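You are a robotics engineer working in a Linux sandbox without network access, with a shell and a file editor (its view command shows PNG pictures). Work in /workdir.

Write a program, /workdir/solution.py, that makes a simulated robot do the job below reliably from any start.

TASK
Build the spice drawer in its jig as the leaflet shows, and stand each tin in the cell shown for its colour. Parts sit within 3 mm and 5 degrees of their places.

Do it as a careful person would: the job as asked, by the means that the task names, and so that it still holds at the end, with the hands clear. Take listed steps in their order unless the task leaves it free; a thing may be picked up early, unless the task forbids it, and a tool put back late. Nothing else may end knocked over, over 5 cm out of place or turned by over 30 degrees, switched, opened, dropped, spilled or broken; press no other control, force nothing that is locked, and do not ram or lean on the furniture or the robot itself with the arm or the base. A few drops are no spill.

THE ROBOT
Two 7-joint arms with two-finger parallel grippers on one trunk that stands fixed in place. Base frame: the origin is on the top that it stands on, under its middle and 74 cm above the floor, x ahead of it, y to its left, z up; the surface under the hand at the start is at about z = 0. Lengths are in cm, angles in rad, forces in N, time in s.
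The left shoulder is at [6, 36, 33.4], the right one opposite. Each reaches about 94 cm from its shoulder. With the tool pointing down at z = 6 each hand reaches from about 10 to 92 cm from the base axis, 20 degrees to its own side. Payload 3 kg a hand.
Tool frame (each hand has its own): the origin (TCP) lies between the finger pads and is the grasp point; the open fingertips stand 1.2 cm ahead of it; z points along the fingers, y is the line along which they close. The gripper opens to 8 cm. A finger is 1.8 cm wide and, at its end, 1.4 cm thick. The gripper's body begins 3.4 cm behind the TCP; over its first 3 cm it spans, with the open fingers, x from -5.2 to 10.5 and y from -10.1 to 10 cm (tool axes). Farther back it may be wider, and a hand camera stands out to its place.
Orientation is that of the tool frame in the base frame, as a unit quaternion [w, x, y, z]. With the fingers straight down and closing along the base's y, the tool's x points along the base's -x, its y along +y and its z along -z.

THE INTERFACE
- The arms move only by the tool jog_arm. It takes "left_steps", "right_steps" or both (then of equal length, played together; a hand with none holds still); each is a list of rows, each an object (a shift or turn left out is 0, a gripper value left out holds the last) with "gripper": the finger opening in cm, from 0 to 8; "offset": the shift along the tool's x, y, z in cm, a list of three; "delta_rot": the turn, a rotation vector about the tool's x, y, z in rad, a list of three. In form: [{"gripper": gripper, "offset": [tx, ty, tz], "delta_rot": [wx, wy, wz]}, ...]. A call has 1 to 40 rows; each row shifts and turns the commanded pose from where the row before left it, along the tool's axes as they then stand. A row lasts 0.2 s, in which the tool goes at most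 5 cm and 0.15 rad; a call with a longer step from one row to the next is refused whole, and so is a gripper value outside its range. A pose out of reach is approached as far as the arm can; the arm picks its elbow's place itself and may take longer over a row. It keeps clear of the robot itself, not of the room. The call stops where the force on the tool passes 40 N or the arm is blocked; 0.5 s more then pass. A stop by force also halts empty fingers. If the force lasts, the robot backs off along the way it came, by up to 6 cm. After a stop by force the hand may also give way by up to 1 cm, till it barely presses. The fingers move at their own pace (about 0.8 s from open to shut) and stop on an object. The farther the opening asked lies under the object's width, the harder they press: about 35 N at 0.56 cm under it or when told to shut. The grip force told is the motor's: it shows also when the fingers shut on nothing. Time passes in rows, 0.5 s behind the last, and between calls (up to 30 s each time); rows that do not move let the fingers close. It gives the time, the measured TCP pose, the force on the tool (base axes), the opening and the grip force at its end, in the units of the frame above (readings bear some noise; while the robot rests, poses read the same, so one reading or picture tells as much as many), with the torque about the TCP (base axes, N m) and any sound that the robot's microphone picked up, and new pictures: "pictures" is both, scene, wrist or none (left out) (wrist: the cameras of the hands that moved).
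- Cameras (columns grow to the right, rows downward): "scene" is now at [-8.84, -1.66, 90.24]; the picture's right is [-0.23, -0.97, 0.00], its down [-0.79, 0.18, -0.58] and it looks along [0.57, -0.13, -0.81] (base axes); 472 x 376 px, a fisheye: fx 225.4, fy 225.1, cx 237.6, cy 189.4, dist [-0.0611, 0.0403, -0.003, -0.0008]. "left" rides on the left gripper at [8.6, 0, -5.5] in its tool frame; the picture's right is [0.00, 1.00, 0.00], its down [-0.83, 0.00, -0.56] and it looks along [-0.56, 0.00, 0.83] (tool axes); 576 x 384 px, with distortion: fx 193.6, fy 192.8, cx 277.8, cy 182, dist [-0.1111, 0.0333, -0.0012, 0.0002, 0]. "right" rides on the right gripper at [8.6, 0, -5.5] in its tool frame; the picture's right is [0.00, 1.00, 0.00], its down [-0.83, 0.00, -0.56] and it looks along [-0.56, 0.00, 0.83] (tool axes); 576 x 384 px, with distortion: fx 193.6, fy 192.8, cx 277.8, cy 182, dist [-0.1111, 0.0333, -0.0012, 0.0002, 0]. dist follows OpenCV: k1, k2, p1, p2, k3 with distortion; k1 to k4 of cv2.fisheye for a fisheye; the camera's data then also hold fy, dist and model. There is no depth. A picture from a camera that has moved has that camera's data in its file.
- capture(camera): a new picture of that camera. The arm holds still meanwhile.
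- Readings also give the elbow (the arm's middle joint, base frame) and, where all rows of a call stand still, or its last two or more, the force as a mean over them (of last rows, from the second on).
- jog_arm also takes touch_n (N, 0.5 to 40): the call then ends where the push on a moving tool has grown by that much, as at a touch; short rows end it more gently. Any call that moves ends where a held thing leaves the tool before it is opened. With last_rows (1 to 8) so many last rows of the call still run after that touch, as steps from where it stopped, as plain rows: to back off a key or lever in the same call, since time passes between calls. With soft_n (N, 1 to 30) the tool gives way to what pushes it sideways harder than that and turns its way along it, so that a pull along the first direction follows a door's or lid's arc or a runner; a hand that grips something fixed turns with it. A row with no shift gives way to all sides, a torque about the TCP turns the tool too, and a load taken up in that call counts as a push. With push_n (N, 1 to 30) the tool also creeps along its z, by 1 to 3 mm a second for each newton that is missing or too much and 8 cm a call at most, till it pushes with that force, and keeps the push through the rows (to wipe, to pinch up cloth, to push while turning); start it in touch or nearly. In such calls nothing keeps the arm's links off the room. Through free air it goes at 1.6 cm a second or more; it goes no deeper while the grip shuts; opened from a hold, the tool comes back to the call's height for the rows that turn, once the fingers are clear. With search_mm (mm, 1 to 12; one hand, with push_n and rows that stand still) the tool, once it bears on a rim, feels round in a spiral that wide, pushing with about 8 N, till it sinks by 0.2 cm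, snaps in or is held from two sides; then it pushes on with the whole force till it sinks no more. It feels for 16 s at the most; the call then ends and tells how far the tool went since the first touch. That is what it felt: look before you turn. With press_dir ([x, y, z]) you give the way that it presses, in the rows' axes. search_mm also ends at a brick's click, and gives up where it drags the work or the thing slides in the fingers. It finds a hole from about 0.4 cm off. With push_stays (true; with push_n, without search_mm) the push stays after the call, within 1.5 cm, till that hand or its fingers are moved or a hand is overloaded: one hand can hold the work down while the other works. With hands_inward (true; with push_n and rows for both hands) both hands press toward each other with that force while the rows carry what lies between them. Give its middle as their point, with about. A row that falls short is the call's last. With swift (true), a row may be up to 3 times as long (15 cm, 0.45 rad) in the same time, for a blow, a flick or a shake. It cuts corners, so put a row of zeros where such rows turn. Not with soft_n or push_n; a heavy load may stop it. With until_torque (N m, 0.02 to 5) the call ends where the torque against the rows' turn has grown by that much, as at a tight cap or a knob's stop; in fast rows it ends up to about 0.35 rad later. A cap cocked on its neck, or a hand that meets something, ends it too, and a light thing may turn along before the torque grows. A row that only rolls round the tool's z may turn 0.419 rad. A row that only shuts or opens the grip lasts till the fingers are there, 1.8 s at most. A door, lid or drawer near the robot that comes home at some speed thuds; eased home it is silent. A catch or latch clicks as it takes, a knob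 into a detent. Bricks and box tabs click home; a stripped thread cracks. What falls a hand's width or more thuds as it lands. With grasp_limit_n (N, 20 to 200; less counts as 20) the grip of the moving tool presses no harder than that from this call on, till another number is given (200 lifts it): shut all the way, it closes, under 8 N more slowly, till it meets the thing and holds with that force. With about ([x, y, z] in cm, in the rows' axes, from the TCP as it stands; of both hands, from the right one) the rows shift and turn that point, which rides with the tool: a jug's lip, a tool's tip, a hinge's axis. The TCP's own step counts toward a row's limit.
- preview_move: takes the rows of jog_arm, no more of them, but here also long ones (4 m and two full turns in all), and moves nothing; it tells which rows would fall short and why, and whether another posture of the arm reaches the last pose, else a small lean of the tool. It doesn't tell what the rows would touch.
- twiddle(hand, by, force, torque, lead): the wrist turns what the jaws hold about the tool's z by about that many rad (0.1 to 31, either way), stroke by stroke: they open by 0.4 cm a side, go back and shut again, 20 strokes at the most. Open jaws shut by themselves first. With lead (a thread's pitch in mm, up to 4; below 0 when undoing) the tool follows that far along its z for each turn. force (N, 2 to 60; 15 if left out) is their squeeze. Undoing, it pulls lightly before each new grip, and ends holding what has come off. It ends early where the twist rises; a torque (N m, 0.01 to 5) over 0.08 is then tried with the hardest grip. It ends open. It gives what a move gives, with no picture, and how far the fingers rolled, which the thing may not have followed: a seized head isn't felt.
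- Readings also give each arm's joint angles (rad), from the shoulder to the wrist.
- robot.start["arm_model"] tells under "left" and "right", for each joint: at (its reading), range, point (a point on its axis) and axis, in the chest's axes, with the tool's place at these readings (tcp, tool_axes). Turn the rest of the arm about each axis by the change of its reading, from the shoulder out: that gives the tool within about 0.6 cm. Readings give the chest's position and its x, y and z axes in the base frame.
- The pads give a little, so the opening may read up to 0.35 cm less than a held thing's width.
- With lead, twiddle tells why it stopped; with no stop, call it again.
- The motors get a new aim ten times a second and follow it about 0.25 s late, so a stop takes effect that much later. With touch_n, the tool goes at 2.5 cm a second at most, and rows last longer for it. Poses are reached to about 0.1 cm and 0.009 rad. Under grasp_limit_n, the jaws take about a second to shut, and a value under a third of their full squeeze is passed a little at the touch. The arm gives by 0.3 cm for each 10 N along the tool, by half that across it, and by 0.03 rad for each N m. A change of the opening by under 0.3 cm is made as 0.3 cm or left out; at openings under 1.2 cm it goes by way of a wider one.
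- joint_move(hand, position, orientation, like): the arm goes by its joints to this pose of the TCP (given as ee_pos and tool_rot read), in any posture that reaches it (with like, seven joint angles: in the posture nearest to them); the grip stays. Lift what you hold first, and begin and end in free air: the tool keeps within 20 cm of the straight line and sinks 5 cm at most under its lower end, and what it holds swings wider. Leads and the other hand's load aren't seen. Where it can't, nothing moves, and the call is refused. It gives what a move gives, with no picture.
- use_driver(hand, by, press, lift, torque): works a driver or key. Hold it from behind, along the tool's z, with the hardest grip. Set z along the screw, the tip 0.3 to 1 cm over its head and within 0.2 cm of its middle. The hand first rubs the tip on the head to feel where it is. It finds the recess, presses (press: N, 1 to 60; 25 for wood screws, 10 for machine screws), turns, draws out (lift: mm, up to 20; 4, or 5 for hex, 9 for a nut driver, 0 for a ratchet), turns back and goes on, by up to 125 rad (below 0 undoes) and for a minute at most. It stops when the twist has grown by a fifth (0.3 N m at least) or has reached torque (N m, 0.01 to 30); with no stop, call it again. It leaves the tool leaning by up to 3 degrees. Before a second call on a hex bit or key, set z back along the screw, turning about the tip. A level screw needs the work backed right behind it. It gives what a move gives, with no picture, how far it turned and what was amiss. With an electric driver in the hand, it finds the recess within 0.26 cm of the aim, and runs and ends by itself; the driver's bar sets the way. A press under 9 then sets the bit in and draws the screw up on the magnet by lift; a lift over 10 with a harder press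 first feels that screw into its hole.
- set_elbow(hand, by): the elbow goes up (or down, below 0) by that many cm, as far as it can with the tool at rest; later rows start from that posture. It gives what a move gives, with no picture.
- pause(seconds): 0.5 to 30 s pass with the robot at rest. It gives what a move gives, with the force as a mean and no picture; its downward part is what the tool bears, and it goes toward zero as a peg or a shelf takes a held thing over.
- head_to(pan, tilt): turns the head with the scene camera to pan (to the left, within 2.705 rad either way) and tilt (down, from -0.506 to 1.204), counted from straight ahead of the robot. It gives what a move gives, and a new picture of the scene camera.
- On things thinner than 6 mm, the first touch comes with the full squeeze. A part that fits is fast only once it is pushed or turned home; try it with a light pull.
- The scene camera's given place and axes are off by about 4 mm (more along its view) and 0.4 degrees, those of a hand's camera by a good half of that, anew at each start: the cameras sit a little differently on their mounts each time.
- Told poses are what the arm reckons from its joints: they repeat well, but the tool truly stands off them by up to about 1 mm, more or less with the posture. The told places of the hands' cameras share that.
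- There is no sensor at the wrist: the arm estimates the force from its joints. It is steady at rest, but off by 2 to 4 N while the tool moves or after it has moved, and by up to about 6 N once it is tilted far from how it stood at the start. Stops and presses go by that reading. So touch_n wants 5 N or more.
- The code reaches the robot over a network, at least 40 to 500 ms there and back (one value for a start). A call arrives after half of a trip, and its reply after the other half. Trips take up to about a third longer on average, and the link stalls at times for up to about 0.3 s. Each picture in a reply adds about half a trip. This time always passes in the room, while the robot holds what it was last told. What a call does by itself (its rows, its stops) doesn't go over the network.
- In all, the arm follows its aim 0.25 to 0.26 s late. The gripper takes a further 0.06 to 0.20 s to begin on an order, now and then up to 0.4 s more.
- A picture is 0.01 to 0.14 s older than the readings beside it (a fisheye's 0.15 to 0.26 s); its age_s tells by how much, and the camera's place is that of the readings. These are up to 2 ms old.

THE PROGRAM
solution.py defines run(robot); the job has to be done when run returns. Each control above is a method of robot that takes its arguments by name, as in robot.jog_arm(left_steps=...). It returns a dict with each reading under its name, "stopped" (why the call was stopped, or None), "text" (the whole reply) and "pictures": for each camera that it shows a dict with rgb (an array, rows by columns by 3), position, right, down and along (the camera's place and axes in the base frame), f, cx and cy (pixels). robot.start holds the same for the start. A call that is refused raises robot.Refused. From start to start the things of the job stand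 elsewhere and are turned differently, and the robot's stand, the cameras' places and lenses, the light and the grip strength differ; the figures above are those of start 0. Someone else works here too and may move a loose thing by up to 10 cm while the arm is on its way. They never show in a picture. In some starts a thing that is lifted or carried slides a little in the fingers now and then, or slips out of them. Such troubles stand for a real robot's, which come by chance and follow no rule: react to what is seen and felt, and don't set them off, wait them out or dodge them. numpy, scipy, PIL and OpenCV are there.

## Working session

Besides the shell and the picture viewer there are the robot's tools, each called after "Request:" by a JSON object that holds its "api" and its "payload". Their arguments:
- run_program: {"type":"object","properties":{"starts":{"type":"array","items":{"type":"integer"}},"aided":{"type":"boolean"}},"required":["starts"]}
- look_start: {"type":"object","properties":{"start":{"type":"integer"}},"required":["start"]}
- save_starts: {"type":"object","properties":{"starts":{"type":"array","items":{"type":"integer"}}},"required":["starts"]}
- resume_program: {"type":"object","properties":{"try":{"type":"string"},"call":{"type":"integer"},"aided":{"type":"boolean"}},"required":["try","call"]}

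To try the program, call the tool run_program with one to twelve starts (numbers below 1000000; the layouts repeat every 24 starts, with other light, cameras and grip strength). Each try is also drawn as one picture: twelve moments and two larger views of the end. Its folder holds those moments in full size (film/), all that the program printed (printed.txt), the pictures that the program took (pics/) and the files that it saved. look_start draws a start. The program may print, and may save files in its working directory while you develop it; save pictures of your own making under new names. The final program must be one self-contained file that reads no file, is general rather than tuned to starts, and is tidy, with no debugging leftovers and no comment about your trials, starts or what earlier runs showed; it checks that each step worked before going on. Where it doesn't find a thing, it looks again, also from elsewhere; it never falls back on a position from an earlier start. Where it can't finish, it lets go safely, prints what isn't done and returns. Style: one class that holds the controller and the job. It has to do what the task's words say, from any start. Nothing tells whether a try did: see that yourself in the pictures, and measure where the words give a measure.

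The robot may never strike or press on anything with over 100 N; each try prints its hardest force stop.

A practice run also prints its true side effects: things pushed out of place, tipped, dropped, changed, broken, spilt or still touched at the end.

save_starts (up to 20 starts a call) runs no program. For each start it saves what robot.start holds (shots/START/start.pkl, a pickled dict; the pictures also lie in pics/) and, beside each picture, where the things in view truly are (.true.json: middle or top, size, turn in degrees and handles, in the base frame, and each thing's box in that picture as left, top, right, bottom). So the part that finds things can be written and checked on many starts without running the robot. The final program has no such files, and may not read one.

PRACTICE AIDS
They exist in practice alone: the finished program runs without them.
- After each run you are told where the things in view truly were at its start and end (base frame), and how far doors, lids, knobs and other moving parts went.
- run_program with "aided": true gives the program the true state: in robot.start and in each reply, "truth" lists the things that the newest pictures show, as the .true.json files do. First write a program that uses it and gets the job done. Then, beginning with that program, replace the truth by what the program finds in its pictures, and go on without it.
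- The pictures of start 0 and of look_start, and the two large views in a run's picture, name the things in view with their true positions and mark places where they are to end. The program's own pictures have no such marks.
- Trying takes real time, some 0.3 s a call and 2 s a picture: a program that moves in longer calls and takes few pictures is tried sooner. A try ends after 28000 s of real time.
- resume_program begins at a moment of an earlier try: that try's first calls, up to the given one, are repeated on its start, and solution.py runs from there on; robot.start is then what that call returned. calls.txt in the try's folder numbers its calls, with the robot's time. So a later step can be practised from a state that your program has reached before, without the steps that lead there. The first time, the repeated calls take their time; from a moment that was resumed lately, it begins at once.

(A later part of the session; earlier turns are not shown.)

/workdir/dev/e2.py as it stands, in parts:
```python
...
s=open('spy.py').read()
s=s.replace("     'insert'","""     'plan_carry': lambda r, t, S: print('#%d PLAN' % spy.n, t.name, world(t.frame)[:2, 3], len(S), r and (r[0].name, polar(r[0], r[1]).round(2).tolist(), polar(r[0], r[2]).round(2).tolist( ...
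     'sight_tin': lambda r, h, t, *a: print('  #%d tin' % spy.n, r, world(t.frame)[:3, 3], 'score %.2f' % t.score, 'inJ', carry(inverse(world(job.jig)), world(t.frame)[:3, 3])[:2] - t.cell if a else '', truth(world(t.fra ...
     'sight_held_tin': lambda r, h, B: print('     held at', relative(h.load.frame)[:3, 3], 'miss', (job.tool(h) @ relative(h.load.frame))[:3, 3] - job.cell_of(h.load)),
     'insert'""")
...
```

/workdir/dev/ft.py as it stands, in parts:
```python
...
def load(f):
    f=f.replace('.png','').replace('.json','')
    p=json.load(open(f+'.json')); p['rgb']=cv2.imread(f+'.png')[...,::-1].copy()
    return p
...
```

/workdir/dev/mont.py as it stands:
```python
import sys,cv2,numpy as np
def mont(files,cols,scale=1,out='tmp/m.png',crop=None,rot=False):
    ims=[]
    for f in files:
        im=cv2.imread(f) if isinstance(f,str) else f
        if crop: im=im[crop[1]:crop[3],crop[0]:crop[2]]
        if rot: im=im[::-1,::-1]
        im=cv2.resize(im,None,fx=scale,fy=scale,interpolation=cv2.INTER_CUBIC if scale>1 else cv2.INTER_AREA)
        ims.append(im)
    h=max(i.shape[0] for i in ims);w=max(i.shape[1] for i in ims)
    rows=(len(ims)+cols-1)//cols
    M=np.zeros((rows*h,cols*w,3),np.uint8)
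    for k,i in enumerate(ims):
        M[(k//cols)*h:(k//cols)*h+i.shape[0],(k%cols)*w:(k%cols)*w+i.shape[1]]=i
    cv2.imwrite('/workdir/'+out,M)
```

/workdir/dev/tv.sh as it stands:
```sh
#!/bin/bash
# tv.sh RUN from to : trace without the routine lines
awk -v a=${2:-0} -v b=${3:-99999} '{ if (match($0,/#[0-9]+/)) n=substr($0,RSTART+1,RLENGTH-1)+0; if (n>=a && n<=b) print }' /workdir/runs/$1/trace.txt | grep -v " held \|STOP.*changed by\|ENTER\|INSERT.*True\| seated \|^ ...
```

Request:
{"api": "run_program", "payload": {"starts": [74,76,77,81,82,83], "aided": true}}

```text
start 74: the program ran to its end; ended at 1785 s after 1830 calls; force stops 0; side effects: none; picture: runs/040_start74/film.png
truly, at the start (base frame, cm): drawer side middle [37.1, 28.5, 3.2], turned 0.0 degrees; drawer side middle [37.1, 32.2, 3.2], turned 0.0 degrees; drawer back middle [37.5, 35.9, 3.2], turned 0.0 degrees; long divider middle [37.5, 39.6, 2.4], turned 0.0 degrees; long divider middle [37.5, 43.3, 2.4], turned 0.0 degrees; short divider middle [29.0, 47.0, 2.4], turned 0.0 degrees; short divider middle [29.0, 50.7, 2.4], turned 0.0 degrees; short divider middle [45.9, 47.0, 2.4], turned 0.0 degrees; short divider middle [45.9, 50.7, 2.4], turned 0.0 degrees; paprika tin middle [28.0, -36.7, 3.5], turned -134.0 degrees; sage tin middle [59.5, -24.4, 3.5], turned -97.0 degrees; turmeric tin middle [18.9, -12.3, 3.5], turned -73.0 degrees; pepper tin middle [20.2, -4.6, 3.5], turned -21.0 degrees; mace tin middle [42.9, -44.6, 3.5], turned -119.0 degrees; juniper tin middle [40.0, -19.8, 3.5], turned 16.0 degrees; salt tin middle [20.0, 12.7, 3.5], turned 116.0 degrees
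truly, at the end (base frame, cm): drawer side middle [39.5, 22.3, 3.4], turned 0.0 degrees; drawer side middle [39.7, -8.3, 3.4], turned 0.0 degrees; drawer back middle [47.6, 6.9, 3.4], turned -90.0 degrees; long divider middle [41.3, 7.0, 2.6], turned -90.0 degrees; long divider middle [35.3, 7.0, 2.6], turned -90.0 degrees; short divider middle [40.7, 10.0, 2.6], turned 0.0 degrees; short divider middle [40.6, 16.0, 2.6], turned 0.0 degrees; short divider middle [40.8, -2.0, 2.6], turned 0.0 degrees; paprika tin middle [44.1, 18.9, 4.3], turned 130.0 degrees; sage tin middle [44.4, 13.0, 4.3], turned 8.0 degrees; turmeric tin middle [44.2, 7.0, 4.3], turned 136.0 degrees; pepper tin middle [44.5, 0.9, 4.3], turned 68.0 degrees; mace tin middle [44.3, -5.0, 4.3], turned -70.0 degrees; juniper tin middle [38.2, 19.1, 4.3], turned 134.0 degrees; salt tin middle [38.3, 13.1, 4.3], turned 116.0 degrees; cloves tin middle [38.2, 7.0, 4.3], turned 124.0 degrees
END|9|9|cpu 192||16 troubles|GIVEUP tin for cell 10

start 76: the program ran to its end; ended at 1473 s after 2277 calls; force stops 0; side effects: none; picture: runs/040_start76/film.png
truly, at the start (base frame, cm): drawer side middle [37.1, 28.5, 3.2], turned 0.0 degrees; drawer side middle [37.1, 32.2, 3.2], turned 0.0 degrees; drawer back middle [37.5, 35.9, 3.2], turned 0.0 degrees; long divider middle [37.5, 39.6, 2.4], turned 0.0 degrees; long divider middle [37.5, 43.3, 2.4], turned 0.0 degrees; short divider middle [29.0, 47.0, 2.4], turned 0.0 degrees; short divider middle [29.0, 50.7, 2.4], turned 0.0 degrees; short divider middle [45.9, 47.0, 2.4], turned 0.0 degrees; short divider middle [45.9, 50.7, 2.4], turned 0.0 degrees; paprika tin middle [43.0, -38.4, 3.5], turned 115.0 degrees; sage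 tin middle [7.8, -14.3, 3.5], turned 70.0 degrees; turmeric tin middle [19.9, 13.1, 3.5], turned -162.0 degrees; pepper tin middle [43.1, -27.4, 3.5], turned -135.0 degrees; mace tin middle [31.5, -27.1, 3.5], turned 11.0 degrees; juniper tin middle [23.1, -28.5, 3.5], turned 91.0 degrees; salt tin middle [52.0, -32.1, 3.5], turned 9.0 degrees
truly, at the end (base frame, cm): drawer side middle [39.5, 22.3, 3.4], turned 0.0 degrees; drawer side middle [39.5, -8.3, 3.4], turned 0.0 degrees; drawer back middle [47.5, 6.9, 3.4], turned -90.0 degrees; long divider middle [41.1, 7.0, 2.6], turned -90.0 degrees; long divider middle [35.1, 7.0, 2.6], turned -90.0 degrees; short divider middle [40.5, 10.0, 2.6], turned -1.0 degrees; short divider middle [40.5, 16.0, 2.6], turned 0.0 degrees; short divider middle [40.6, -2.0, 2.6], turned -1.0 degrees; short divider middle [40.6, 4.0, 2.6], turned -1.0 degrees; paprika tin middle [44.1, 19.1, 4.3], turned -86.0 degrees; sage tin middle [44.1, 13.0, 4.3], turned 131.0 degrees; turmeric tin middle [44.2, 7.2, 4.3], turned -177.0 degrees; pepper tin middle [44.1, 0.9, 4.3], turned -105.0 degrees; mace tin middle [44.3, -4.8, 4.3], turned -161.0 degrees; juniper tin middle [38.2, 19.2, 4.3], turned 134.0 degrees; salt tin middle [38.2, 13.1, 4.3], turned -160.0 degrees
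END|9|7|cpu 176||15 troubles|GIVEUP tin for cell 8

start 77: the program ran to its end; ended at 986 s after 738 calls; force stops 0; side effects: none; picture: runs/040_start77/film.png
truly, at the start (base frame, cm): drawer side middle [37.1, 23.5, 3.2], turned 0.0 degrees; drawer side middle [37.1, 27.2, 3.2], turned 0.0 degrees; drawer back middle [37.5, 30.9, 3.2], turned 0.0 degrees; long divider middle [37.5, 34.6, 2.4], turned 0.0 degrees; long divider middle [37.5, 38.3, 2.4], turned 0.0 degrees; short divider middle [29.0, 42.0, 2.4], turned 0.0 degrees; short divider middle [29.0, 45.7, 2.4], turned 0.0 degrees; short divider middle [45.9, 42.0, 2.4], turned 0.0 degrees; short divider middle [45.9, 45.7, 2.4], turned 0.0 degrees; paprika tin middle [24.6, -23.5, 3.5], turned 174.0 degrees; sage tin middle [50.2, -25.2, 3.5], turned -146.0 degrees; turmeric tin middle [18.3, -37.5, 3.5], turned -5.0 degrees; pepper tin middle [7.1, -12.6, 3.5], turned -89.0 degrees; mace tin middle [25.2, -36.3, 3.5], turned -158.0 degrees; juniper tin middle [40.1, -43.1, 3.5], turned 139.0 degrees; salt tin middle [38.9, -19.9, 3.5], turned -80.0 degrees
truly, at the end (base frame, cm): drawer side middle [39.6, 17.3, 3.4], turned 0.0 degrees; drawer side middle [39.6, -13.3, 3.4], turned 0.0 degrees; drawer back middle [47.6, 2.1, 3.4], turned -90.0 degrees; long divider middle [41.3, 2.0, 2.6], turned -90.0 degrees; long divider middle [35.3, 2.0, 2.6], turned -90.0 degrees; short divider middle [40.7, 5.1, 2.6], turned 0.0 degrees; short divider middle [40.7, 11.0, 2.6], turned 0.0 degrees; short divider middle [40.7, -7.0, 2.6], turned 0.0 degrees; short divider middle [40.7, -1.0, 2.6], turned 0.0 degrees; paprika tin middle [44.3, 14.0, 4.3], turned -118.0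 degrees; sage tin middle [38.4, 1.6, 4.3], turned -34.0 degrees; turmeric tin middle [18.3, -37.5, 3.5], turned -5.0 degrees; pepper tin middle [7.1, -12.6, 3.5], turned -89.0 degrees; mace tin middle [25.2, -36.3, 3.5], turned -158.0 degrees; juniper tin middle [40.1, -43.1, 3.5], turned 139.0 degrees; salt tin middle [38.9, -19.9, 3.5], turned -80.0 degrees
END|9|1|cpu 118||12 troubles|GIVEUP tin for cell 2|#738 right hand does not get to its g

start 81: the program ran to its end; ended at 1382 s after 807 calls; force stops 0; side effects: none; picture: runs/040_start81/film.png
truly, at the start (base frame, cm): drawer side middle [37.1, 23.5, 3.2], turned 0.0 degrees; drawer side middle [37.1, 27.2, 3.2], turned 0.0 degrees; drawer back middle [37.5, 30.9, 3.2], turned 0.0 degrees; long divider middle [37.5, 34.6, 2.4], turned 0.0 degrees; long divider middle [37.5, 38.3, 2.4], turned 0.0 degrees; short divider middle [29.0, 42.0, 2.4], turned 0.0 degrees; short divider middle [29.0, 45.7, 2.4], turned 0.0 degrees; short divider middle [45.9, 42.0, 2.4], turned 0.0 degrees; short divider middle [45.9, 45.7, 2.4], turned 0.0 degrees; paprika tin middle [21.8, -43.1, 3.5], turned 75.0 degrees; sage tin middle [38.8, -44.0, 3.5], turned 175.0 degrees; turmeric tin middle [11.9, -2.2, 3.5], turned -164.0 degrees; pepper tin middle [36.3, -22.7, 3.5], turned 73.0 degrees; mace tin middle [51.9, -41.9, 3.5], turned 167.0 degrees; juniper tin middle [56.6, -24.1, 3.5], turned 125.0 degrees; salt tin middle [16.4, -25.1, 3.5], turned 135.0 degrees
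truly, at the end (base frame, cm): drawer side middle [39.6, 17.3, 3.4], turned 0.0 degrees; drawer side middle [39.5, -13.3, 3.4], turned 0.0 degrees; drawer back middle [47.5, 2.0, 3.4], turned -90.0 degrees; long divider middle [41.3, 2.0, 2.6], turned -90.0 degrees; long divider middle [35.3, 2.2, 2.6], turned -90.0 degrees; short divider middle [40.7, 5.1, 2.6], turned -1.0 degrees; short divider middle [40.7, 11.0, 2.6], turned -1.0 degrees; short divider middle [40.7, -6.9, 2.6], turned -1.0 degrees; short divider middle [40.7, -0.9, 2.6], turned -1.0 degrees; paprika tin middle [44.2, 14.0, 4.3], turned -42.0 degrees; sage tin middle [44.2, 8.0, 4.3], turned -126.0 degrees; turmeric tin middle [44.2, 2.0, 4.3], turned -114.0 degrees; pepper tin middle [44.1, -3.9, 4.3], turned 153.0 degrees; mace tin middle [44.1, -9.9, 4.3], turned -92.0 degrees; juniper tin middle [38.2, 14.0, 4.3], turned 161.0 degrees; salt tin middle [38.1, 8.1, 4.3], turned 76.0 degrees
END|9|10|cpu 159||8 troubles

start 82: the program ran to its end; ended at 495 s after 279 calls; force stops 0; side effects: none; picture: runs/040_start82/film.png
truly, at the start (base frame, cm): drawer side middle [37.1, 28.5, 3.2], turned 0.0 degrees; drawer side middle [37.1, 32.2, 3.2], turned 0.0 degrees; drawer back middle [37.5, 35.9, 3.2], turned 0.0 degrees; long divider middle [37.5, 39.6, 2.4], turned 0.0 degrees; long divider middle [37.5, 43.3, 2.4], turned 0.0 degrees; short divider middle [29.0, 47.0, 2.4], turned 0.0 degrees; short divider middle [29.0, 50.7, 2.4], turned 0.0 degrees; short divider middle [45.9, 47.0, 2.4], turned 0.0 degrees; short divider middle [45.9, 50.7, 2.4], turned 0.0 degrees; paprika tin middle [16.7, -5.0, 3.5], turned 65.0 degrees; sage tin middle [32.8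, -17.9, 3.5], turned 70.0 degrees; turmeric tin middle [28.7, -28.0, 3.5], turned 130.0 degrees; pepper tin middle [54.1, -35.3, 3.5], turned 65.0 degrees; mace tin middle [40.3, -25.3, 3.5], turned -84.0 degrees; juniper tin middle [53.7, -25.1, 3.5], turned -30.0 degrees; salt tin middle [18.5, 9.1, 3.5], turned 61.0 degrees
truly, at the end (base frame, cm): drawer side middle [39.6, 22.4, 3.4], turned 0.0 degrees; drawer side middle [39.6, -8.2, 3.4], turned 0.0 degrees; drawer back middle [47.6, 7.1, 3.4], turned -90.0 degrees; long divider middle [37.5, 39.6, 2.4], turned 0.0 degrees; long divider middle [37.5, 43.3, 2.4], turned 0.0 degrees; short divider middle [29.0, 47.0, 2.4], turned 0.0 degrees; short divider middle [29.0, 50.7, 2.4], turned 0.0 degrees; short divider middle [45.9, 47.0, 2.4], turned 0.0 degrees; short divider middle [45.9, 50.7, 2.4], turned 0.0 degrees; paprika tin middle [16.7, -5.0, 3.5], turned 65.0 degrees; sage tin middle [32.8, -17.9, 3.5], turned 70.0 degrees; turmeric tin middle [28.7, -28.0, 3.5], turned 130.0 degrees; pepper tin middle [54.1, -35.3, 3.5], turned 65.0 degrees; mace tin middle [40.3, -25.3, 3.5], turned -84.0 degrees; juniper tin middle [53.7, -25.1, 3.5], turned -30.0 degrees; salt tin middle [18.5, 9.1, 3.5], turned 61.0 degrees
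END|2|0|cpu 31||5 troubles|GIVEUP back

start 83: the program ran to its end; ended at 1496 s after 947 calls; force stops 0; side effects: none; picture: runs/040_start83/film.png
truly, at the start (base frame, cm): drawer side middle [37.1, 38.5, 3.2], turned 0.0 degrees; drawer side middle [37.1, 42.2, 3.2], turned 0.0 degrees; drawer back middle [37.5, 45.9, 3.2], turned 0.0 degrees; long divider middle [37.5, 49.6, 2.4], turned 0.0 degrees; long divider middle [37.5, 53.3, 2.4], turned 0.0 degrees; short divider middle [29.0, 57.0, 2.4], turned 0.0 degrees; short divider middle [29.0, 60.7, 2.4], turned 0.0 degrees; short divider middle [45.9, 57.0, 2.4], turned 0.0 degrees; short divider middle [45.9, 60.7, 2.4], turned 0.0 degrees; paprika tin middle [12.4, 10.4, 3.5], turned 30.0 degrees; sage tin middle [48.4, -22.2, 3.5], turned -117.0 degrees; turmeric tin middle [13.0, -0.3, 3.5], turned -130.0 degrees; pepper tin middle [38.1, -9.9, 3.5], turned -150.0 degrees; mace tin middle [35.6, -17.9, 3.5], turned 109.0 degrees; juniper tin middle [42.3, -36.0, 3.5], turned -142.0 degrees; salt tin middle [26.4, -17.0, 3.5], turned -161.0 degrees
truly, at the end (base frame, cm): drawer side middle [39.6, 32.4, 3.4], turned 0.0 degrees; drawer side middle [39.5, 1.8, 3.4], turned 0.0 degrees; drawer back middle [47.5, 17.0, 3.4], turned -90.0 degrees; long divider middle [41.2, 17.1, 2.6], turned -90.0 degrees; long divider middle [35.2, 17.2, 2.6], turned -90.0 degrees; short divider middle [40.6, 20.1, 2.6], turned -1.0 degrees; short divider middle [40.6, 26.1, 2.6], turned -1.0 degrees; short divider middle [40.6, 8.1, 2.6], turned -1.0 degrees; short divider middle [40.6, 14.1, 2.6], turned -1.0 degrees; paprika tin middle [44.2, 29.1, 4.3], turned 64.0 degrees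; sage tin middle [44.1, 23.1, 4.3], turned -72.0 degrees; turmeric tin middle [44.2, 17.1, 4.3], turned -81.0 degrees; pepper tin middle [44.2, 11.1, 4.3], turned -99.0 degrees; mace tin middle [44.3, 5.1, 4.3], turned 129.0 degrees; juniper tin middle [38.2, 29.1, 4.3], turned 91.0 degrees; salt tin middle [38.2, 23.1, 4.3], turned -167.0 degrees
END|9|10|cpu 226||10 troubles
```

```bash
cd /workdir && cat dev/tq.sh; echo; awk '/back/,0' runs/040_start82/trace.txt | cut -c1-210 | head -70
```

```text
#!/bin/bash
# tq.sh RUN from to : only the unusual lines
/workdir/dev/tv.sh $1 ${2:-0} ${3:-99999} 400 | grep -v "racked\| took \| over \| tin left\| tin right\|preview\|SOUND\|PLAN.* 6\.[5-9].*open 5.6\|survey" | sed 's/ T .*//; s/ strain.*//; s/merit /m/; s/the tin/tin/; s/ yaw.*tilt/ t/' | cut -c1-${4:-110}

#128 == back racked [37.53 35.86  0.58] [-0.01  0.01 -0.02  0.17  0.   -0.28] share 0.99 T drawer  [37.5, 35.9, 3.2] y0.0 t0 [0.6, 5.8]
  #132 held 1 [-0.    0.02  0.02] mnt [ 0. -0.  0.] jig [-0.    0.08  0.02 -0.09 -0.08  0.09] sh 0.00 tcp [37.52 35.81  5.12]
     #138 slip False [ 0.3  -0.2   0.03] tcp [47.52  7.12 11.67] !!
  #138 ENTER back 6.0 [0 0] False [-0.3, 0.7, -0.3]
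  #138 INSERT back (0, 0) False
#138 TROUBLE the back does not go into its slots merit 0.00
  #143 STOP stopped in row 37 (left hand): the force on the tool changed by as much as was asked; the commanded pose now l [37.57, 35.84, 5.09] [0.1, -0.4, 2.2]
  #145 PUT BACK [37.59 36.05  0.6 ] T drawer  [37.5, 35.9, 3.2] y0.0 t0 [0.6, 5.8]
  #150 STOP stopped in row 8 (left hand): the force on the tool changed by as much as was asked; the commanded pose now li [38.55, 22.47, 7.21] [0.0, 0.3, 1.0]
  #151 seated left side T drawer  [39.5, 22.4, 3.4] y0.0 t0 [0.8, 6.0] t 255.5
  #156 STOP stopped in row 10 (left hand): the force on the tool changed by as much as was asked; the commanded pose now l [38.74, -8.22, 7.3] [-0.6, -1.2, 1.6]
  #157 seated right side T drawer  [39.5, -8.3, 3.4] y0.0 t180 [0.8, 6.0] t 266.7
#161 == back racked [37.59 35.82  0.58] [-0.    0.02 -0.02  0.29  0.   -0.5 ] share 0.98 T drawer  [37.5, 35.9, 3.2] y0.0 t0 [0.6, 5.8]
  #165 held 1 [0.01 0.03 0.03] mnt [ 0.01 -0.    0.  ] jig [-0.    0.08  0.02 -0.09 -0.08  0.09] sh 0.00 tcp [37.6  35.77  5.23]
     #171 slip True [ 0.2  -0.1   0.01] tcp [47.48  7.09 11.91] 
  #171 held 2 [0.02 0.07 0.04] mnt [-0.01 -0.    0.  ] jig [-0.18  0.04 -0.02  0.14  0.04 -0.24] sh 0.97 tcp [47.48  7.09 11.91] miss [-0.23  0.08  6.57 -0.1  -0.05  0.35]
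     #173 slip False [ 0.25 -0.2   0.02] tcp [47.51  6.91 10.91] !!
  #173 ENTER back 6.0 [0 0] False [0.8, -0.2, -0.1]
  #173 INSERT back (0, 0) False
#173 TROUBLE the back does not go into its slots merit 0.00
  #178 STOP stopped in row 37 (left hand): the force on the tool changed by as much as was asked; the commanded pose now l [37.59, 35.8, 5.2] [0.9, 1.7, 1.4]
  #180 PUT BACK [37.6  35.98  0.62] T drawer  [37.5, 35.9, 3.2] y0.0 t0 [0.6, 5.8]
  #185 STOP stopped in row 8 (left hand): the force on the tool changed by as much as was asked; the commanded pose now li [38.48, 22.42, 7.21] [-3.4, 2.0, 13.8]
  #186 seated left side T drawer  [39.6, 22.3, 3.4] y0.0 t0 [0.8, 6.0] t 320.4
  #191 STOP stopped in row 10 (left hand): the force on the tool changed by as much as was asked; the commanded pose now l [38.46, -8.25, 7.21] [1.4, -1.3, 1.9]
  #192 seated right side T drawer  [39.5, -8.3, 3.4] y0.0 t180 [0.8, 6.0] t 331.9
#196 == back racked [37.59 35.83  0.62] [-0.01 -0.    0.01  0.24  0.   -0.36] share 0.96 T drawer  [37.5, 35.9, 3.2] y0.0 t0 [0.6, 5.8]
  #200 held 1 [-0.02 -0.03 -0.05] mnt [-0.  0. -0.] jig [-0.18  0.04 -0.02  0.14  0.04 -0.24] sh 0.00 tcp [37.6  35.85  5.18]
     #206 slip False [ 0.3  -0.2   0.02] tcp [47.36  7.16 11.77] !!
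  #206 ENTER back 6.0 [0.08 0.  ] False [2.7, 0.6, -0.2]
  #206 INSERT back (0.08, 0) False
#206 TROUBLE the back does not go into its slots merit 0.00
  #211 STOP stopped in row 38 (left hand): the force on the tool changed by as much as was asked; the commanded pose now l [37.64, 35.86, 5.15] [-0.2, 0.4, 2.9]
  #213 PUT BACK [37.61 35.98  0.62] T drawer  [37.6, 35.9, 3.2] y0.0 t0 [0.6, 5.8]
  #218 STOP stopped in row 7 (left hand): the force on the tool changed by as much as was asked; the commanded pose now li [38.52, 22.36, 7.2] [0.6, -1.3, 1.7]
  #219 seated left side T drawer  [39.6, 22.3, 3.4] y0.0 t0 [0.8, 6.0] t 384.4
  #224 STOP stopped in row 9 (left hand): the force on the tool changed by as much as was asked; the commanded pose now li [38.47, -8.26, 7.18] [1.0, 0.4, 1.2]
  #225 seated right side T drawer  [39.5, -8.3, 3.4] y0.0 t180 [0.8, 6.0] t 395.4
#229 == back racked [37.62 35.82  0.6 ] [-0.03 -0.02 -0.02  0.06  0.   -0.35] share 0.97 T drawer  [37.6, 35.9, 3.2] y0.0 t0 [0.6, 5.8]
  #233 held 1 [-0.04 -0.01 -0.05] mnt [-0.01  0.    0.  ] jig [-0.18  0.04 -0.02  0.14  0.04 -0.24] sh 0.00 tcp [37.62 35.78  5.08]
     #239 slip True [ 0.2  -0.1   0.02] tcp [47.51  7.09 11.59] 
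  #239 held 2 [-0.03  0.   -0.03] mnt [-0.03  0.01 -0.  ] jig [-0.18  0.02 -0.01  0.06  0.08 -0.38] sh 0.97 tcp [47.51  7.09 11.59] miss [-0.25  0.06  6.36 -0.64  0.29  0.11]
     #241 slip False [ 0.25 -0.2   0.02] tcp [47.36  6.96 10.83] !!
  #241 ENTER back 6.0 [-0.08  0.  ] False [0.7, 1.1, -0.2]
  #241 INSERT back (-0.08, 0) False
#241 TROUBLE the back does not go into its slots merit 0.00
  #246 STOP stopped in row 38 (left hand): the force on the tool changed by as much as was asked; the commanded pose now l [37.68, 35.74, 5.05] [0.3, 2.3, -0.4]
  #248 PUT BACK [37.65 35.95  0.6 ] T drawer  [37.6, 35.8, 3.2] y0.0 t0 [0.6, 5.8]
  #253 STOP stopped in row 7 (left hand): the force on the tool changed by as much as was asked; the commanded pose now li [38.49, 22.35, 7.19] [0.1, -0.3, 1.5]
  #254 seated left side T drawer  [39.6, 22.3, 3.4] y0.0 t0 [0.8, 6.0] t 449.7
  #259 STOP stopped in row 9 (left hand): the force on the tool changed by as much as was asked; the commanded pose now li [38.49, -8.2, 7.19] [-0.4, -1.0, 0.5]
  #260 seated right side T drawer  [39.5, -8.3, 3.4] y0.0 t180 [0.8, 6.0] t 460.8
#264 == back racked [37.67 35.79  0.59] [-0.03 -0.01 -0.    0.53  0.   -0.06] share 0.96 T drawer  [37.6, 35.8, 3.2] y0.0 t0 [0.6, 5.8]
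  #268 held 1 [-0.05 -0.01 -0.03] mnt [-0.    0.01  0.  ] jig [-0.18  0.02 -0.01  0.06  0.08 -0.38] sh 0.00 tcp [37.63 35.8   5.22]
     #274 slip False [ 0.3  -0.2   0.02] tcp [47.36  7.04 11.76] !!
  #274 ENTER back 6.0 [0.   0.08] False [0.6, -0.5, -0.2]
  #274 INSERT back (0, 0.08) False
#274 TROUBLE the back does not go into its slots merit 0.00
#274 GIVEUP back
  #275 STOP stopped in row 8 (left hand): the force on the tool changed by as much as was asked; the commanded pose now li [47.43, 6.95, 10.3] [1.5, -1.9, -2.2]
```

```bash
cd /workdir && export OMP_NUM_THREADS=1 OPENBLAS_NUM_THREADS=1 && cat dev/sh.py dev/rp.py; python dev/sh.py 040_start82 1.3 2 132 138
```

```text
"""python dev/sh.py RUN scale cols call call ... : montage of raw pictures by call number"""
import sys,pickle,cv2,numpy as np; sys.path.insert(0,'/workdir/dev')
from mont import mont
st,log=pickle.load(open(f'/workdir/runs/{sys.argv[1]}/log.pkl','rb')); ims=[]
for k in sys.argv[4:]:
    for cam,p in log[int(k)-1][2]['pictures'].items():
        im=cv2.imdecode(p['rgb'],1)[...,::-1]
        im=np.ascontiguousarray(im if cam=='scene' else im[::-1,::-1])
        cv2.putText(im,k,(5,20),0,.6,(0,255,255),2); ims.append(im)
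mont(ims,int(sys.argv[3]),float(sys.argv[2]))
"""offline replay: python -i rp.py RUN [stop_call]; replies are matched by order and kind"""
exec(open('/workdir/dev/ft.py').read())
exec(compile(open('/workdir/dev/spy.py').read(),'spy.py','exec'))
class Done(BaseException): pass
class Tape:
    class Refused(Exception): pass
    def __init__(s,run,stop=10**9):
        s.start,s.log=pickle.load(open(f'/workdir/runs/{run}/log.pkl','rb')); s.k=0; s.stop=stop
    def __getattr__(s,name):
        def call(**kw):
            if s.k>=min(len(s.log),s.stop): raise Done()
            n,_,r=s.log[s.k]
            if n!=name:
                print('DIVERGED at',s.k+1,n,name); raise Done()
            s.k+=1
            if isinstance(r,str): raise s.Refused(r)
            for p in r.get('pictures',{}).values():
                if p['rgb'].ndim<3: p['rgb']=cv2.imdecode(p['rgb'],1)
            return r
        return call
FITS=[]
_fit=fit
def fit(views,plays,*a,**k):
    _fit(views,plays,*a,**k)
    if SNAP: FITS.append((SPY.n,[overlay(v,SNAP[0]) for v in views[-2:]]) if SPY.n>=SNAP[1] else (SPY.n,[]))
SNAP=None
def replay(name,stop=10**9,snap=None):
    global SPY,SNAP
    SNAP=snap; FITS.clear(); SPY=Spy(Tape(name,stop))
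    try: run(SPY)
    except Done: pass
    return JOB
if sys.argv[0].endswith('rp.py'):
    replay(sys.argv[1],int(sys.argv[2]) if len(sys.argv)>2 else 10**9)
```

View /workdir/tmp/m.png

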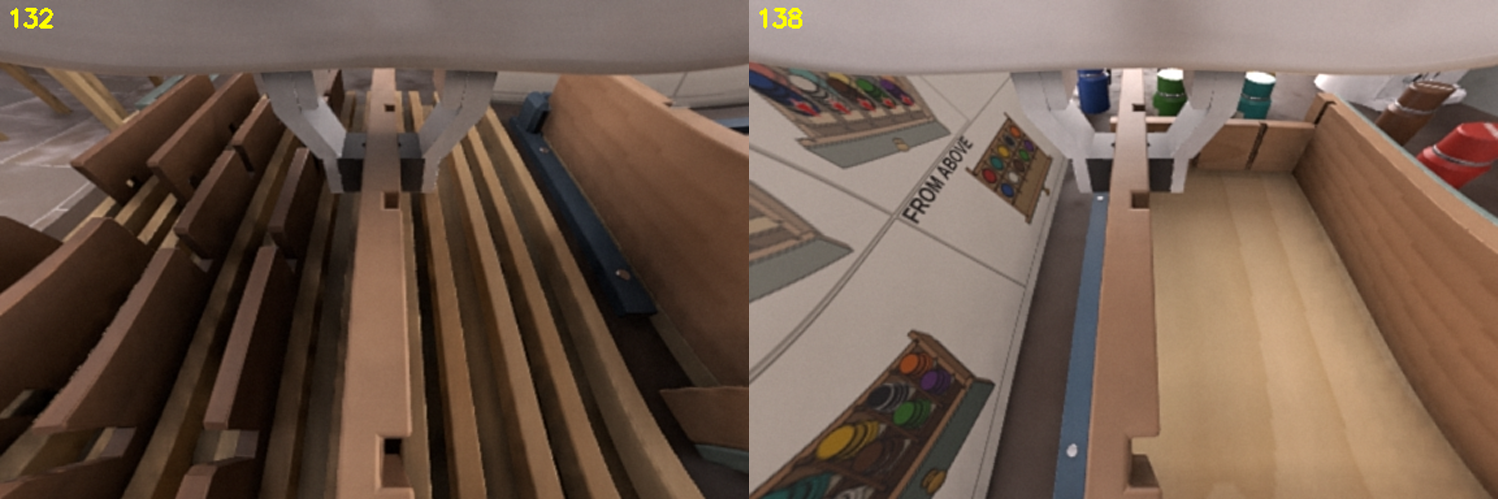

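```bash
cd /workdir && export OMP_NUM_THREADS=1 OPENBLAS_NUM_THREADS=1 && mkdir -p tmp/sl && cat > dev/harvest2.py <<'EOF'
"""harvest2.py RUN... : pickle the picture pairs of every slip check"""
import sys, pickle, cv2, contextlib, io, copy, numpy as np
class Done(BaseException): pass
for run_ in sys.argv[1:]:
    G = {'__name__': 'sol'}; exec(compile(open(f'/workdir/runs/{run_}/solution.py').read(), 'solution.py', 'exec'), G)
    class Tape:
        class Refused(Exception): pass
        def __init__(s): s.start, s.log = pickle.load(open(f'/workdir/runs/{run_}/log.pkl', 'rb')); s.k = 0
        def __getattr__(s, name):
            def call(**kw):
                if s.k >= len(s.log): raise Done()
                n, _, r = s.log[s.k]
                if n != name: print(run_, 'DIVERGED at', s.k + 1, n, name, file=sys.stderr); raise Done()
                s.k += 1
                if isinstance(r, str): raise s.Refused(r)
                for p in r.get('pictures', {}).values():
                    if p['rgb'].ndim < 3: p['rgb'] = cv2.imdecode(p['rgb'], 1)
                return r
            return call
    OUT = []
    def slim(v):
        w = copy.copy(v); w.bodies = []; w.screens = []; w = copy.deepcopy(w); w.rgb = cv2.imencode('.png', w.rgb.astype(np.uint8))[1]; return w
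    tm, so = G['top_marks'], G['slip_of']
    def top_marks(b, v):
        m = tm(b, v); m.first = (G['JOB'].robot.n, slim(v), b.name, b.half, G['relative'](b.frame)); return m
    def slip_of(m, v):
        r = so(m, v); OUT.append((G['JOB'].robot.n, m.first, m.points, slim(v), r, G['JOB'].robot.truth)); return r
    def stop(*a, **k): raise Done()
    G['top_marks'], G['slip_of'], G['Job'].move_tin = top_marks, slip_of, stop
    with contextlib.redirect_stdout(io.StringIO()):
        try: G['run'](G['Spy'](Tape()))
        except Done: pass
    pickle.dump(OUT, open(f'/workdir/tmp/sl/{run_}.pkl', 'wb')); print(run_, len(OUT), flush=True)
EOF
R=($(cd runs; ls -d 040_* 031_* 030_* 034_* 032_*)); echo ${#R[@]}; A=""; B=""; for i in ${!R[@]}; do if ((i%2)); then A="$A ${R[$i]}"; else B="$B ${R[$i]}"; fi; done
(nohup python dev/harvest2.py $A > tmp/o0 2>&1 &); (nohup python dev/harvest2.py $B > tmp/o1 2>&1 &); dev/tq.sh 040_start77 360 740 130 | tail -45
```

```text
36
 #381 slip True [-0.1 0. 0.02] tcp [42.91 5. 10.24] 
#446 TROUBLE tin1 has slipped out of the fingers m0.66
#461 MATCH tin1 [26.52 -22.6] m0.71 [24.89 -23.48 3.38] t 1
#486 DROP tin2 [50.45 -9.07 16.53]
#488 TROUBLE tin2 has slipped out of the fingers m0.66
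#501 MATCH tin2 [50.46 -9.02] m0.72 [44.76 -25.18 2.18] t 90
#514 MATCH tin2 [44.76 -25.18] m0.77 [44.73 -25.21 2.23] t 90
#517 PLAN tin2 [43.22 -22.11 2.24] right [39.93 0.32 2.81 -1.43 -0.3 0.] open 6.4
 #533 PASSED TIN to left 3.7
#558 TROUBLE the right hand does not get to its goal m0.58
#585 TROUBLE the right hand does not get to its goal m0.58
#611 TROUBLE the right hand does not get to its goal m0.58
#636 TROUBLE the right hand does not get to its goal m0.58
#661 TROUBLE the right hand does not get to its goal m0.58
#685 TROUBLE the right hand does not get to its goal m0.58
#709 TROUBLE the right hand does not get to its goal m0.58
#709 GIVEUP tin2
#738 TROUBLE the right hand does not get to its goal m0.58
```

```bash
cd /workdir && cat dev/lg.py; python dev/lg.py 040_start77 517 560 | cut -c1-200
```

```text
"""python dev/lg.py RUN a b [truth-substring]"""
import pickle,sys
st,log=pickle.load(open(f'/workdir/runs/{sys.argv[1]}/log.pkl','rb'))
for k in range(int(sys.argv[2])-1,min(len(log),int(sys.argv[3]))):
    n,kw,r=log[k]; h='right' if 'right_steps' in kw or kw.get('camera')=='right' else 'left'
    a=' '.join(f'{a}={b}' if not isinstance(b,list) else f'{a[0]}x{len(b)}'+(str(b[0]) if 'gripper' in b[0] else '') for a,b in kw.items())
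    if not isinstance(r,dict) or n!='jog_arm': print(k+1,n,a)
    else: print(k+1,a,'t',r['time_s'],r[h+'_ee_pos'],'F',r[h+'_wrist_force'],'M',r[h+'_torque'],'w',r[h+'_width'],(r['stopped'] or '')[11:70])
    if len(sys.argv)>4 and isinstance(r,dict) and n=='jog_arm':
        for t in r.get('truth',[]):
            if sys.argv[4] in t['name']: print('       ',t['name'],t['centre'],t['yaw'],t['tilt'],t['foot_top_z'])
517 rx16 t 844.2 [44.01, -23.69, 7.75] F [-2.1, -0.2, 1.7] M [0.01, -0.33, 0.04] w 6.39 
518 capture camera=right
519 rx6 touch_n=10 t 846.2 [43.99, -23.62, 5.15] F [0.7, 1.1, 3.0] M [-0.15, 0.17, -0.15] w 6.39 
520 rx5 touch_n=10 t 847.8 [43.88, -23.7, 2.73] F [0.9, 0.9, 4.0] M [-0.05, 0.03, -0.04] w 6.39 
521 rx1{'gripper': 0.0} t 849.3 [43.84, -23.71, 2.73] F [0.0, 1.7, 3.5] M [-0.07, -0.03, -0.1] w 4.49 
522 rx9 t 851.7 [43.84, -23.72, 7.72] F [-1.0, -0.2, 0.8] M [-0.05, -0.24, -0.05] w 4.49 
523 preview_move rx27
524 rx40 t 860.6 [40.43, -2.65, 21.02] F [0.4, -1.9, 1.8] M [0.09, -0.13, -0.28] w 4.49 
525 rx9 t 863.0 [38.1, 1.99, 21.03] F [-0.4, 0.1, 2.6] M [-0.3, -0.1, -0.15] w 4.49 
526 lx1{'gripper': 6.3} t 864.4 [30.08, 62.01, 35.02] F [-1.4, 0.0, 1.2] M [-0.12, -0.25, 0.12] w 6.33 
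527 preview_move lx20
528 lx20 t 869.1 [37.72, 4.56, 30.74] F [-0.6, 0.3, 2.0] M [-0.15, -0.19, 0.12] w 6.33 
529 lx6 touch_n=10 t 870.9 [37.81, 4.1, 27.89] F [-1.2, -0.5, 1.0] M [-0.01, -0.18, 0.12] w 6.33 
530 lx5 touch_n=10 t 872.6 [37.88, 3.58, 25.79] F [-2.4, 0.0, 1.5] M [-0.11, -0.4, 0.31] w 6.33 
531 lx1{'gripper': 0.0} t 874.3 [37.89, 3.5, 25.76] F [-3.8, 0.3, 1.4] M [-0.3, -0.13, 0.31] w 3.7 
532 rx1{'gripper': 8.0} t 875.5 [38.08, 2.02, 21.0] F [-0.3, 0.0, 2.0] M [-0.14, -0.09, -0.1] w 7.98 
533 rx5 t 877.1 [39.06, -5.73, 25.5] F [-0.6, 1.7, 2.8] M [-0.34, -0.14, -0.26] w 7.98 
534 preview_move rx22
535 preview_move rx27
536 preview_move rx22
537 preview_move rx27
538 preview_move rx27
539 preview_move rx31
540 preview_move rx22
541 preview_move rx27
542 preview_move rx22
543 preview_move rx27
544 preview_move rx27
545 rx27 t 879.8 [38.91, -5.63, 32.81] F [-0.2, 1.6, 2.9] M [-0.31, -0.17, -0.12] w 7.98 
546 rx25 t 880.6 [38.8, -5.59, 33.86] F [-1.4, 1.8, 3.4] M [-0.41, -0.18, -0.31] w 7.98 
547 rx24 t 881.4 [39.14, -6.15, 34.48] F [-0.1, 1.0, 4.2] M [-0.44, 0.01, -0.15] w 7.98 
548 rx23 t 882.2 [39.99, -7.94, 35.28] F [0.1, 1.3, 3.3] M [-0.5, -0.2, -0.07] w 7.98 
549 rx22 t 883.0 [40.74, -9.91, 35.78] F [-0.5, 0.6, 3.4] M [-0.38, -0.15, -0.06] w 7.98 
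550 rx21 t 883.8 [41.36, -12.03, 36.05] F [-0.7, 0.7, 3.0] M [-0.19, -0.13, -0.31] w 7.98 
551 rx20 t 884.6 [41.6, -13.27, 36.14] F [0.3, 1.0, 2.9] M [-0.26, 0.09, -0.02] w 7.98 
552 rx19 t 885.4 [41.65, -14.37, 36.22] F [0.2, 0.3, 2.7] M [-0.08, -0.1, -0.14] w 7.98 
553 rx18 t 886.2 [41.7, -15.54, 36.22] F [0.4, 0.9, 3.1] M [-0.4, -0.04, -0.11] w 7.98 
554 rx18 t 887.0 [41.55, -16.56, 36.23] F [1.2, 0.1, 3.7] M [-0.31, 0.0, -0.19] w 7.98 
555 rx17 t 887.8 [41.32, -17.52, 36.24] F [0.5, -1.3, 2.0] M [-0.09, -0.15, -0.03] w 7.98 
556 rx16 t 888.6 [41.09, -18.55, 36.2] F [-0.2, -0.8, 0.7] M [0.02, -0.19, 0.0] w 7.98 
557 rx14 t 889.5 [40.82, -19.55, 36.11] F [0.2, 0.5, -0.2] M [-0.07, -0.13, -0.26] w 7.98 
558 rx13 t 890.3 [40.52, -20.49, 35.9] F [-0.2, -0.8, 0.9] M [0.17, -0.34, 0.05] w 7.98 
559 preview_move rx15
560 preview_move rx29
```

```bash
cd /workdir && python - <<'EOF'
import pickle,numpy as np
st,log=pickle.load(open('runs/040_start77/log.pkl','rb'))
print(np.round(st['arm_model']['right']['range'],2).tolist())
for k in (517,522,524,525,533,545,546,550,558,585,611):
    r=log[k-1][2]; print(k,r['right_ee_pos'],r['right_joint angles'],r['right_elbow'])
for k in (523,534,535,536,544): print(k,log[k-1][2]['text'][:420].replace('\n',' '))
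print(log[544][2]['text'][:400])
EOF
grep -h "PASSED TIN" -A1 runs/040_*/trace.txt runs/03[3-9]*/trace.txt | cut -c1-100 | head -50
```

```text
[[-2.86, 2.86], [-1.73, 1.73], [-2.86, 2.86], [0.1, 3.04], [-2.86, 2.86], [-0.58, 3.12], [-3.65, 2.08]]
517 [44.01, -23.69, 7.75] [0.187, 0.176, 0.096, 2.641, 0.665, 0.463, 0.778] [19.22, -32.69, 63.1]
522 [43.84, -23.72, 7.72] [0.187, 0.175, 0.096, 2.644, 0.663, 0.464, 0.787] [19.21, -32.7, 63.1]
524 [40.43, -2.65, 21.02] [-0.002, 0.154, 0.421, 2.695, -1.033, -0.559, 0.323] [18.3, -32.61, 63.5]
525 [38.1, 1.99, 21.03] [-0.49, 0.733, 0.913, 2.337, -1.848, -0.503, 0.457] [30.99, -41.89, 53.5]
533 [39.06, -5.73, 25.5] [-0.834, 0.719, 1.157, 2.306, -2.337, -0.569, 0.923] [27.19, -48.19, 55.0]
545 [38.91, -5.63, 32.81] [-0.993, 0.848, 1.56, 2.19, -2.873, -0.574, 1.628] [25.92, -51.4, 54.2]
546 [38.8, -5.59, 33.86] [-1.016, 0.838, 1.59, 2.196, -2.854, -0.572, 1.627] [25.3, -51.49, 54.7]
550 [41.36, -12.03, 36.05] [-1.354, 0.703, 1.778, 2.258, -2.852, -0.569, 1.803] [17.99, -52.99, 58.6]
558 [40.52, -20.49, 35.9] [-1.883, 0.62, 2.087, 2.407, -2.85, -0.572, 2.039] [8.19, -52.49, 61.5]
585 [41.66, -22.84, 34.45] [-2.04, 0.511, 2.176, 2.41, -2.829, -0.569, 2.093] [6.9, -49.21, 63.3]
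611 [42.5, -25.43, 33.17] [-2.204, 0.435, 2.255, 2.423, -2.782, -0.564, 2.089] [6.09, -46.69, 64.31]
523 every row is in reach
534 right hand would fall short: row 10, 11, 12, 13, 14, 15, 16, 17, 18, 19, 20, 21 (row 10: joint 5, 6, 7 at its end (1 is at the shoulder); short by 2.1 cm and 0.07 rad; another posture of the arm reaches the last pose)
535 right hand would fall short: row 4, 5, 6, 7, 8, 9, 10, 11, 12, 13, 14, 15, 16, 17, 18, 19, 20, 21, 22, 23, 24, 25 (row 4: joint 5, 6 at its end (1 is at the shoulder); short by 0.8 cm and 0.105 rad; another posture of the arm reaches the last pose)
536 right hand would fall short: row 10, 11, 12, 13, 14, 15, 16, 17, 18, 19, 20, 21 (row 10: joint 5, 6, 7 at its end (1 is at the shoulder); short by 2.1 cm and 0.07 rad; another posture of the arm reaches the last pose)
544 right hand would fall short: row 3, 4, 10, 12, 13, 14, 15, 16, 17, 18, 19, 20, 21, 22, 23, 24, 25 (row 3: joint 5, 6 at its end (1 is at the shoulder); short by 3.5 cm and 0.0 rad; another posture of the arm reaches the last pose)
time_s: 879.8
left_ee_pos: [37.94, 3.5, 25.75]
left_tool_rot: [0.08, 0.657, 0.746, -0.073]
left_wrist_force: [-1.3, -0.5, 2.0]
left_torque: [-0.07, -0.24, 0.26]
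left_width: 3.7
left_grasp_force: 38.5
left_joint angles: [2.58, 0.798, -1.888, 2.506, 1.091, 1.091, -1.44]
left_elbow: [-7.41, 18.29, 57.29]
right_ee_pos: [38.91, -5.63, 32.81]
right_tool_rot: [-0.332, 0.649, -0.572, -0.375]
right_wrist_f
  #427 PASSED TIN to right 3.7 T paprika [37.8, -2.8, 21.2] y137.0 t29 [16.6, 25.8]
  #431 over [44.47 19.03  0.8 ] [67.15  0.96 14.03  0.44  0.01  0.  ]
--
  #493 PASSED TIN to left 3.74 T sage ti [37.9, 3.5, 22.7] y-12.0 t30 [18.2, 27.2]
  #497 over [44.19 12.97  0.73] [44.6  -0.54 13.86 -0.5   0.    0.01]
--
  #622 PASSED TIN to right 3.74 T pepper  [37.9, -3.0, 22.7] y80.0 t12 [18.8, 26.5]
  #626 over [44.26  0.96  0.73] [53.27  0.77 13.8   0.46 -0.    0.  ]
--
  #691 PASSED TIN to left 3.7 T juniper [38.0, 2.9, 21.2] y114.0 t29 [16.9, 25.6]
  #695 over [38.3  18.97  0.74] [36.38 -0.48 13.83 -0.56 -0.01 -0.  ]
--
  #806 PASSED TIN to left 3.7 T short d [40.7, 4.0, 2.6] y-1.0 t0 [0.8, 4.4]
  #810 over [38.25  0.94  0.76] [47.68 -0.83 13.89 -0.58  0.    0.  ]
--
  #375 PASSED TIN to left 3.7 T paprika [37.9, 2.9, 21.3] y-123.0 t30 [16.7, 25.9]
  #380 over [44.17 19.    0.78] [41.84 -0.42 13.88 -0.46 -0.   -0.  ]
--
  #563 PASSED TIN to left 3.7 T mace ti [37.9, 2.9, 21.3] y-166.0 t29 [17.0, 25.5]
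  #567 over [44.11 -5.03  0.66] [56.04 -0.82 13.78 -0.58 -0.   -0.  ]
--
  #665 PASSED TIN to left 3.7 T juniper [37.8, 2.8, 22.6] y112.0 t14 [18.6, 26.6]
  #670 over [38.54 18.93  0.89] [36.64 -0.48 13.98 -0.57 -0.   -0.  ]
--
  #742 PASSED TIN to left 3.7 T salt ti [37.7, 2.9, 21.3] y-179.0 t30 [17.0, 25.6]
  #746 over [38.35 13.03  0.81] [39.71 -0.62 13.85 -0.43  0.   -0.  ]
--
  #533 PASSED TIN to left 3.7 T sage ti [38.1, 2.8, 22.6] y-33.0 t13 [18.5, 26.7]
  #534 preview row 10: joint 5, 6, 7 at its end (1 is at the shoulder); short by 2.1 
--
  #376 PASSED TIN to right 3.67 T paprika [37.9, -2.8, 22.6] y-37.0 t13 [18.5, 26.6]
  #380 over [44.19 14.06  0.8 ] [62.92  0.92 13.87  0.48 -0.   -0.  ]
--
  #509 PASSED TIN to left 3.7 T pepper  [37.8, 2.6, 21.2] y145.0 t29 [16.6, 25.8]
  #513 over [44.17 -3.92  0.64] [55.23 -0.81 13.77 -0.42 -0.    0.  ]
--
  #578 PASSED TIN to left 3.67 T mace ti [37.9, 2.7, 21.3] y-97.0 t30 [16.9, 25.7]
  #582 over [44.19 -9.91  0.73] [59.73 -0.88 13.98 -0.52  0.   -0.  ]
--
  #635 PASSED TIN to right 3.72 T juniper [37.9, -2.7, 21.1] y159.0 t47 [16.6, 25.6]
  #639 over [38.23 14.12  0.8 ] [59.64  1.   14.02  0.57  0.01 -0.  ]
--
  #758 PASSED TIN to left 3.7 T juniper [37.7, 2.7, 21.1] y45.0 t29 [16.6, 25.7]
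  #762 over [38.34 29.03  0.77] [33.07 -0.21 13.91 -0.49 -0.    0.  ]
--
  #879 PASSED TIN to left 3.66 T drawer  [39.5, 1.8, 3.4] y0.0 t180 [0.8, 6.0]
  #883 over [38.16 17.03  0.74] [37.33 -0.53 13.87 -0.51 -0.01  0.  ]
--
  #396 PASSED TIN to left 3.7 T paprika [39.9, 2.4, 22.6] y-164.0 t1 [19.2, 26.1]
  #400 over [44.33 18.96  0.78] [42.01 -0.42 13.85 -0.46  0.    0.  ]
```

```bash
cd /workdir && dev/tq.sh 040_start74 830 1830 130 | head -50; echo ------; dev/tq.sh 040_start76 400 2277 130 | head -60
```

```text
#843 DROP tin10 [18.51 -28.77 16.48]
#845 TROUBLE not dropped m0.69
#971 TROUBLE tin10 cannot be carried anywhere m0.69
#1091 TROUBLE tin10 cannot be carried anywhere m0.69
#1211 TROUBLE tin10 cannot be carried anywhere m0.69
#1337 TROUBLE tin10 cannot be carried anywhere m0.69
#1457 TROUBLE tin10 cannot be carried anywhere m0.69
#1577 TROUBLE tin10 cannot be carried anywhere m0.69
#1703 TROUBLE tin10 cannot be carried anywhere m0.69
#1823 TROUBLE tin10 cannot be carried anywhere m0.69
#1823 GIVEUP tin10
------
#420 DROP tin3 [22.57 11.69 24.48]
#422 TROUBLE tin3 has slipped out of the fingers m0.43
#435 MATCH tin3 [22.56 11.66] m0.77 [20.73 12.43 3.57] t 0
#462 DROP tin4 [46.03 -15.88 16.57]
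#464 TROUBLE tin4 has slipped out of the fingers m0.56
#477 MATCH tin4 [46.07 -15.89] m0.54 [45.73 -19.37 3.36] t 7
#490 MATCH tin4 [45.73 -19.37] m0.62 [45.61 -19.27 3.41] t 2
#529 DROP tin5 [38.39 -18.84 16.47]
#531 TROUBLE tin5 has slipped out of the fingers m0.64
#544 MATCH tin5 [38.4 -18.83] m0.81 [38.43 -26.63 2.22] t 91
#547 PLAN tin5 [37.22 -23.39 2.27] right [33.7 0.3 2.83 -1.51 -0.01 0.] open 6.4
 #563 PASSED TIN to left 3.7
#632 DROP tin6 [24.89 -26.99 16.49]
#634 TROUBLE tin6 has slipped out of the fingers m0.63
#647 MATCH tin6 [24.87 -26.95] m0.83 [25.53 -22.94 2.25] t 89
#650 PLAN tin6 [24.09 -26.08 2.18] right [22.04 0.54 2.78 0.6 -0.28 0.17] open 5.4
 #665 PASSED TIN to left 3.7
#695 DROP tin7 [41.36 -29.4 16.5]
#697 TROUBLE tin7 has slipped out of the fingers m0.71
#710 MATCH tin7 [41.34 -29.45] m0.76 [43.64 -38.69 2.26] t 91
#723 MATCH tin7 [43.64 -38.69] m0.79 [43.65 -38.7 2.31] t 90
#726 PLAN tin7 [43.09 -35.29 2.3] right [37.6 -0.06 2.91 -1.35 0. 0.] open 6.4
 #742 PASSED TIN to left 3.7
#928 TROUBLE tin8 cannot be carried anywhere m0.68
#1096 TROUBLE tin8 cannot be carried anywhere m0.68
#1264 TROUBLE tin8 cannot be carried anywhere m0.68
#1432 TROUBLE tin8 cannot be carried anywhere m0.68
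#1600 TROUBLE tin8 cannot be carried anywhere m0.68
#1768 TROUBLE tin8 cannot be carried anywhere m0.68
#1936 TROUBLE tin8 cannot be carried anywhere m0.68
#2104 TROUBLE tin8 cannot be carried anywhere m0.68
#2272 TROUBLE tin8 cannot be carried anywhere m0.68
#2272 GIVEUP tin8
```

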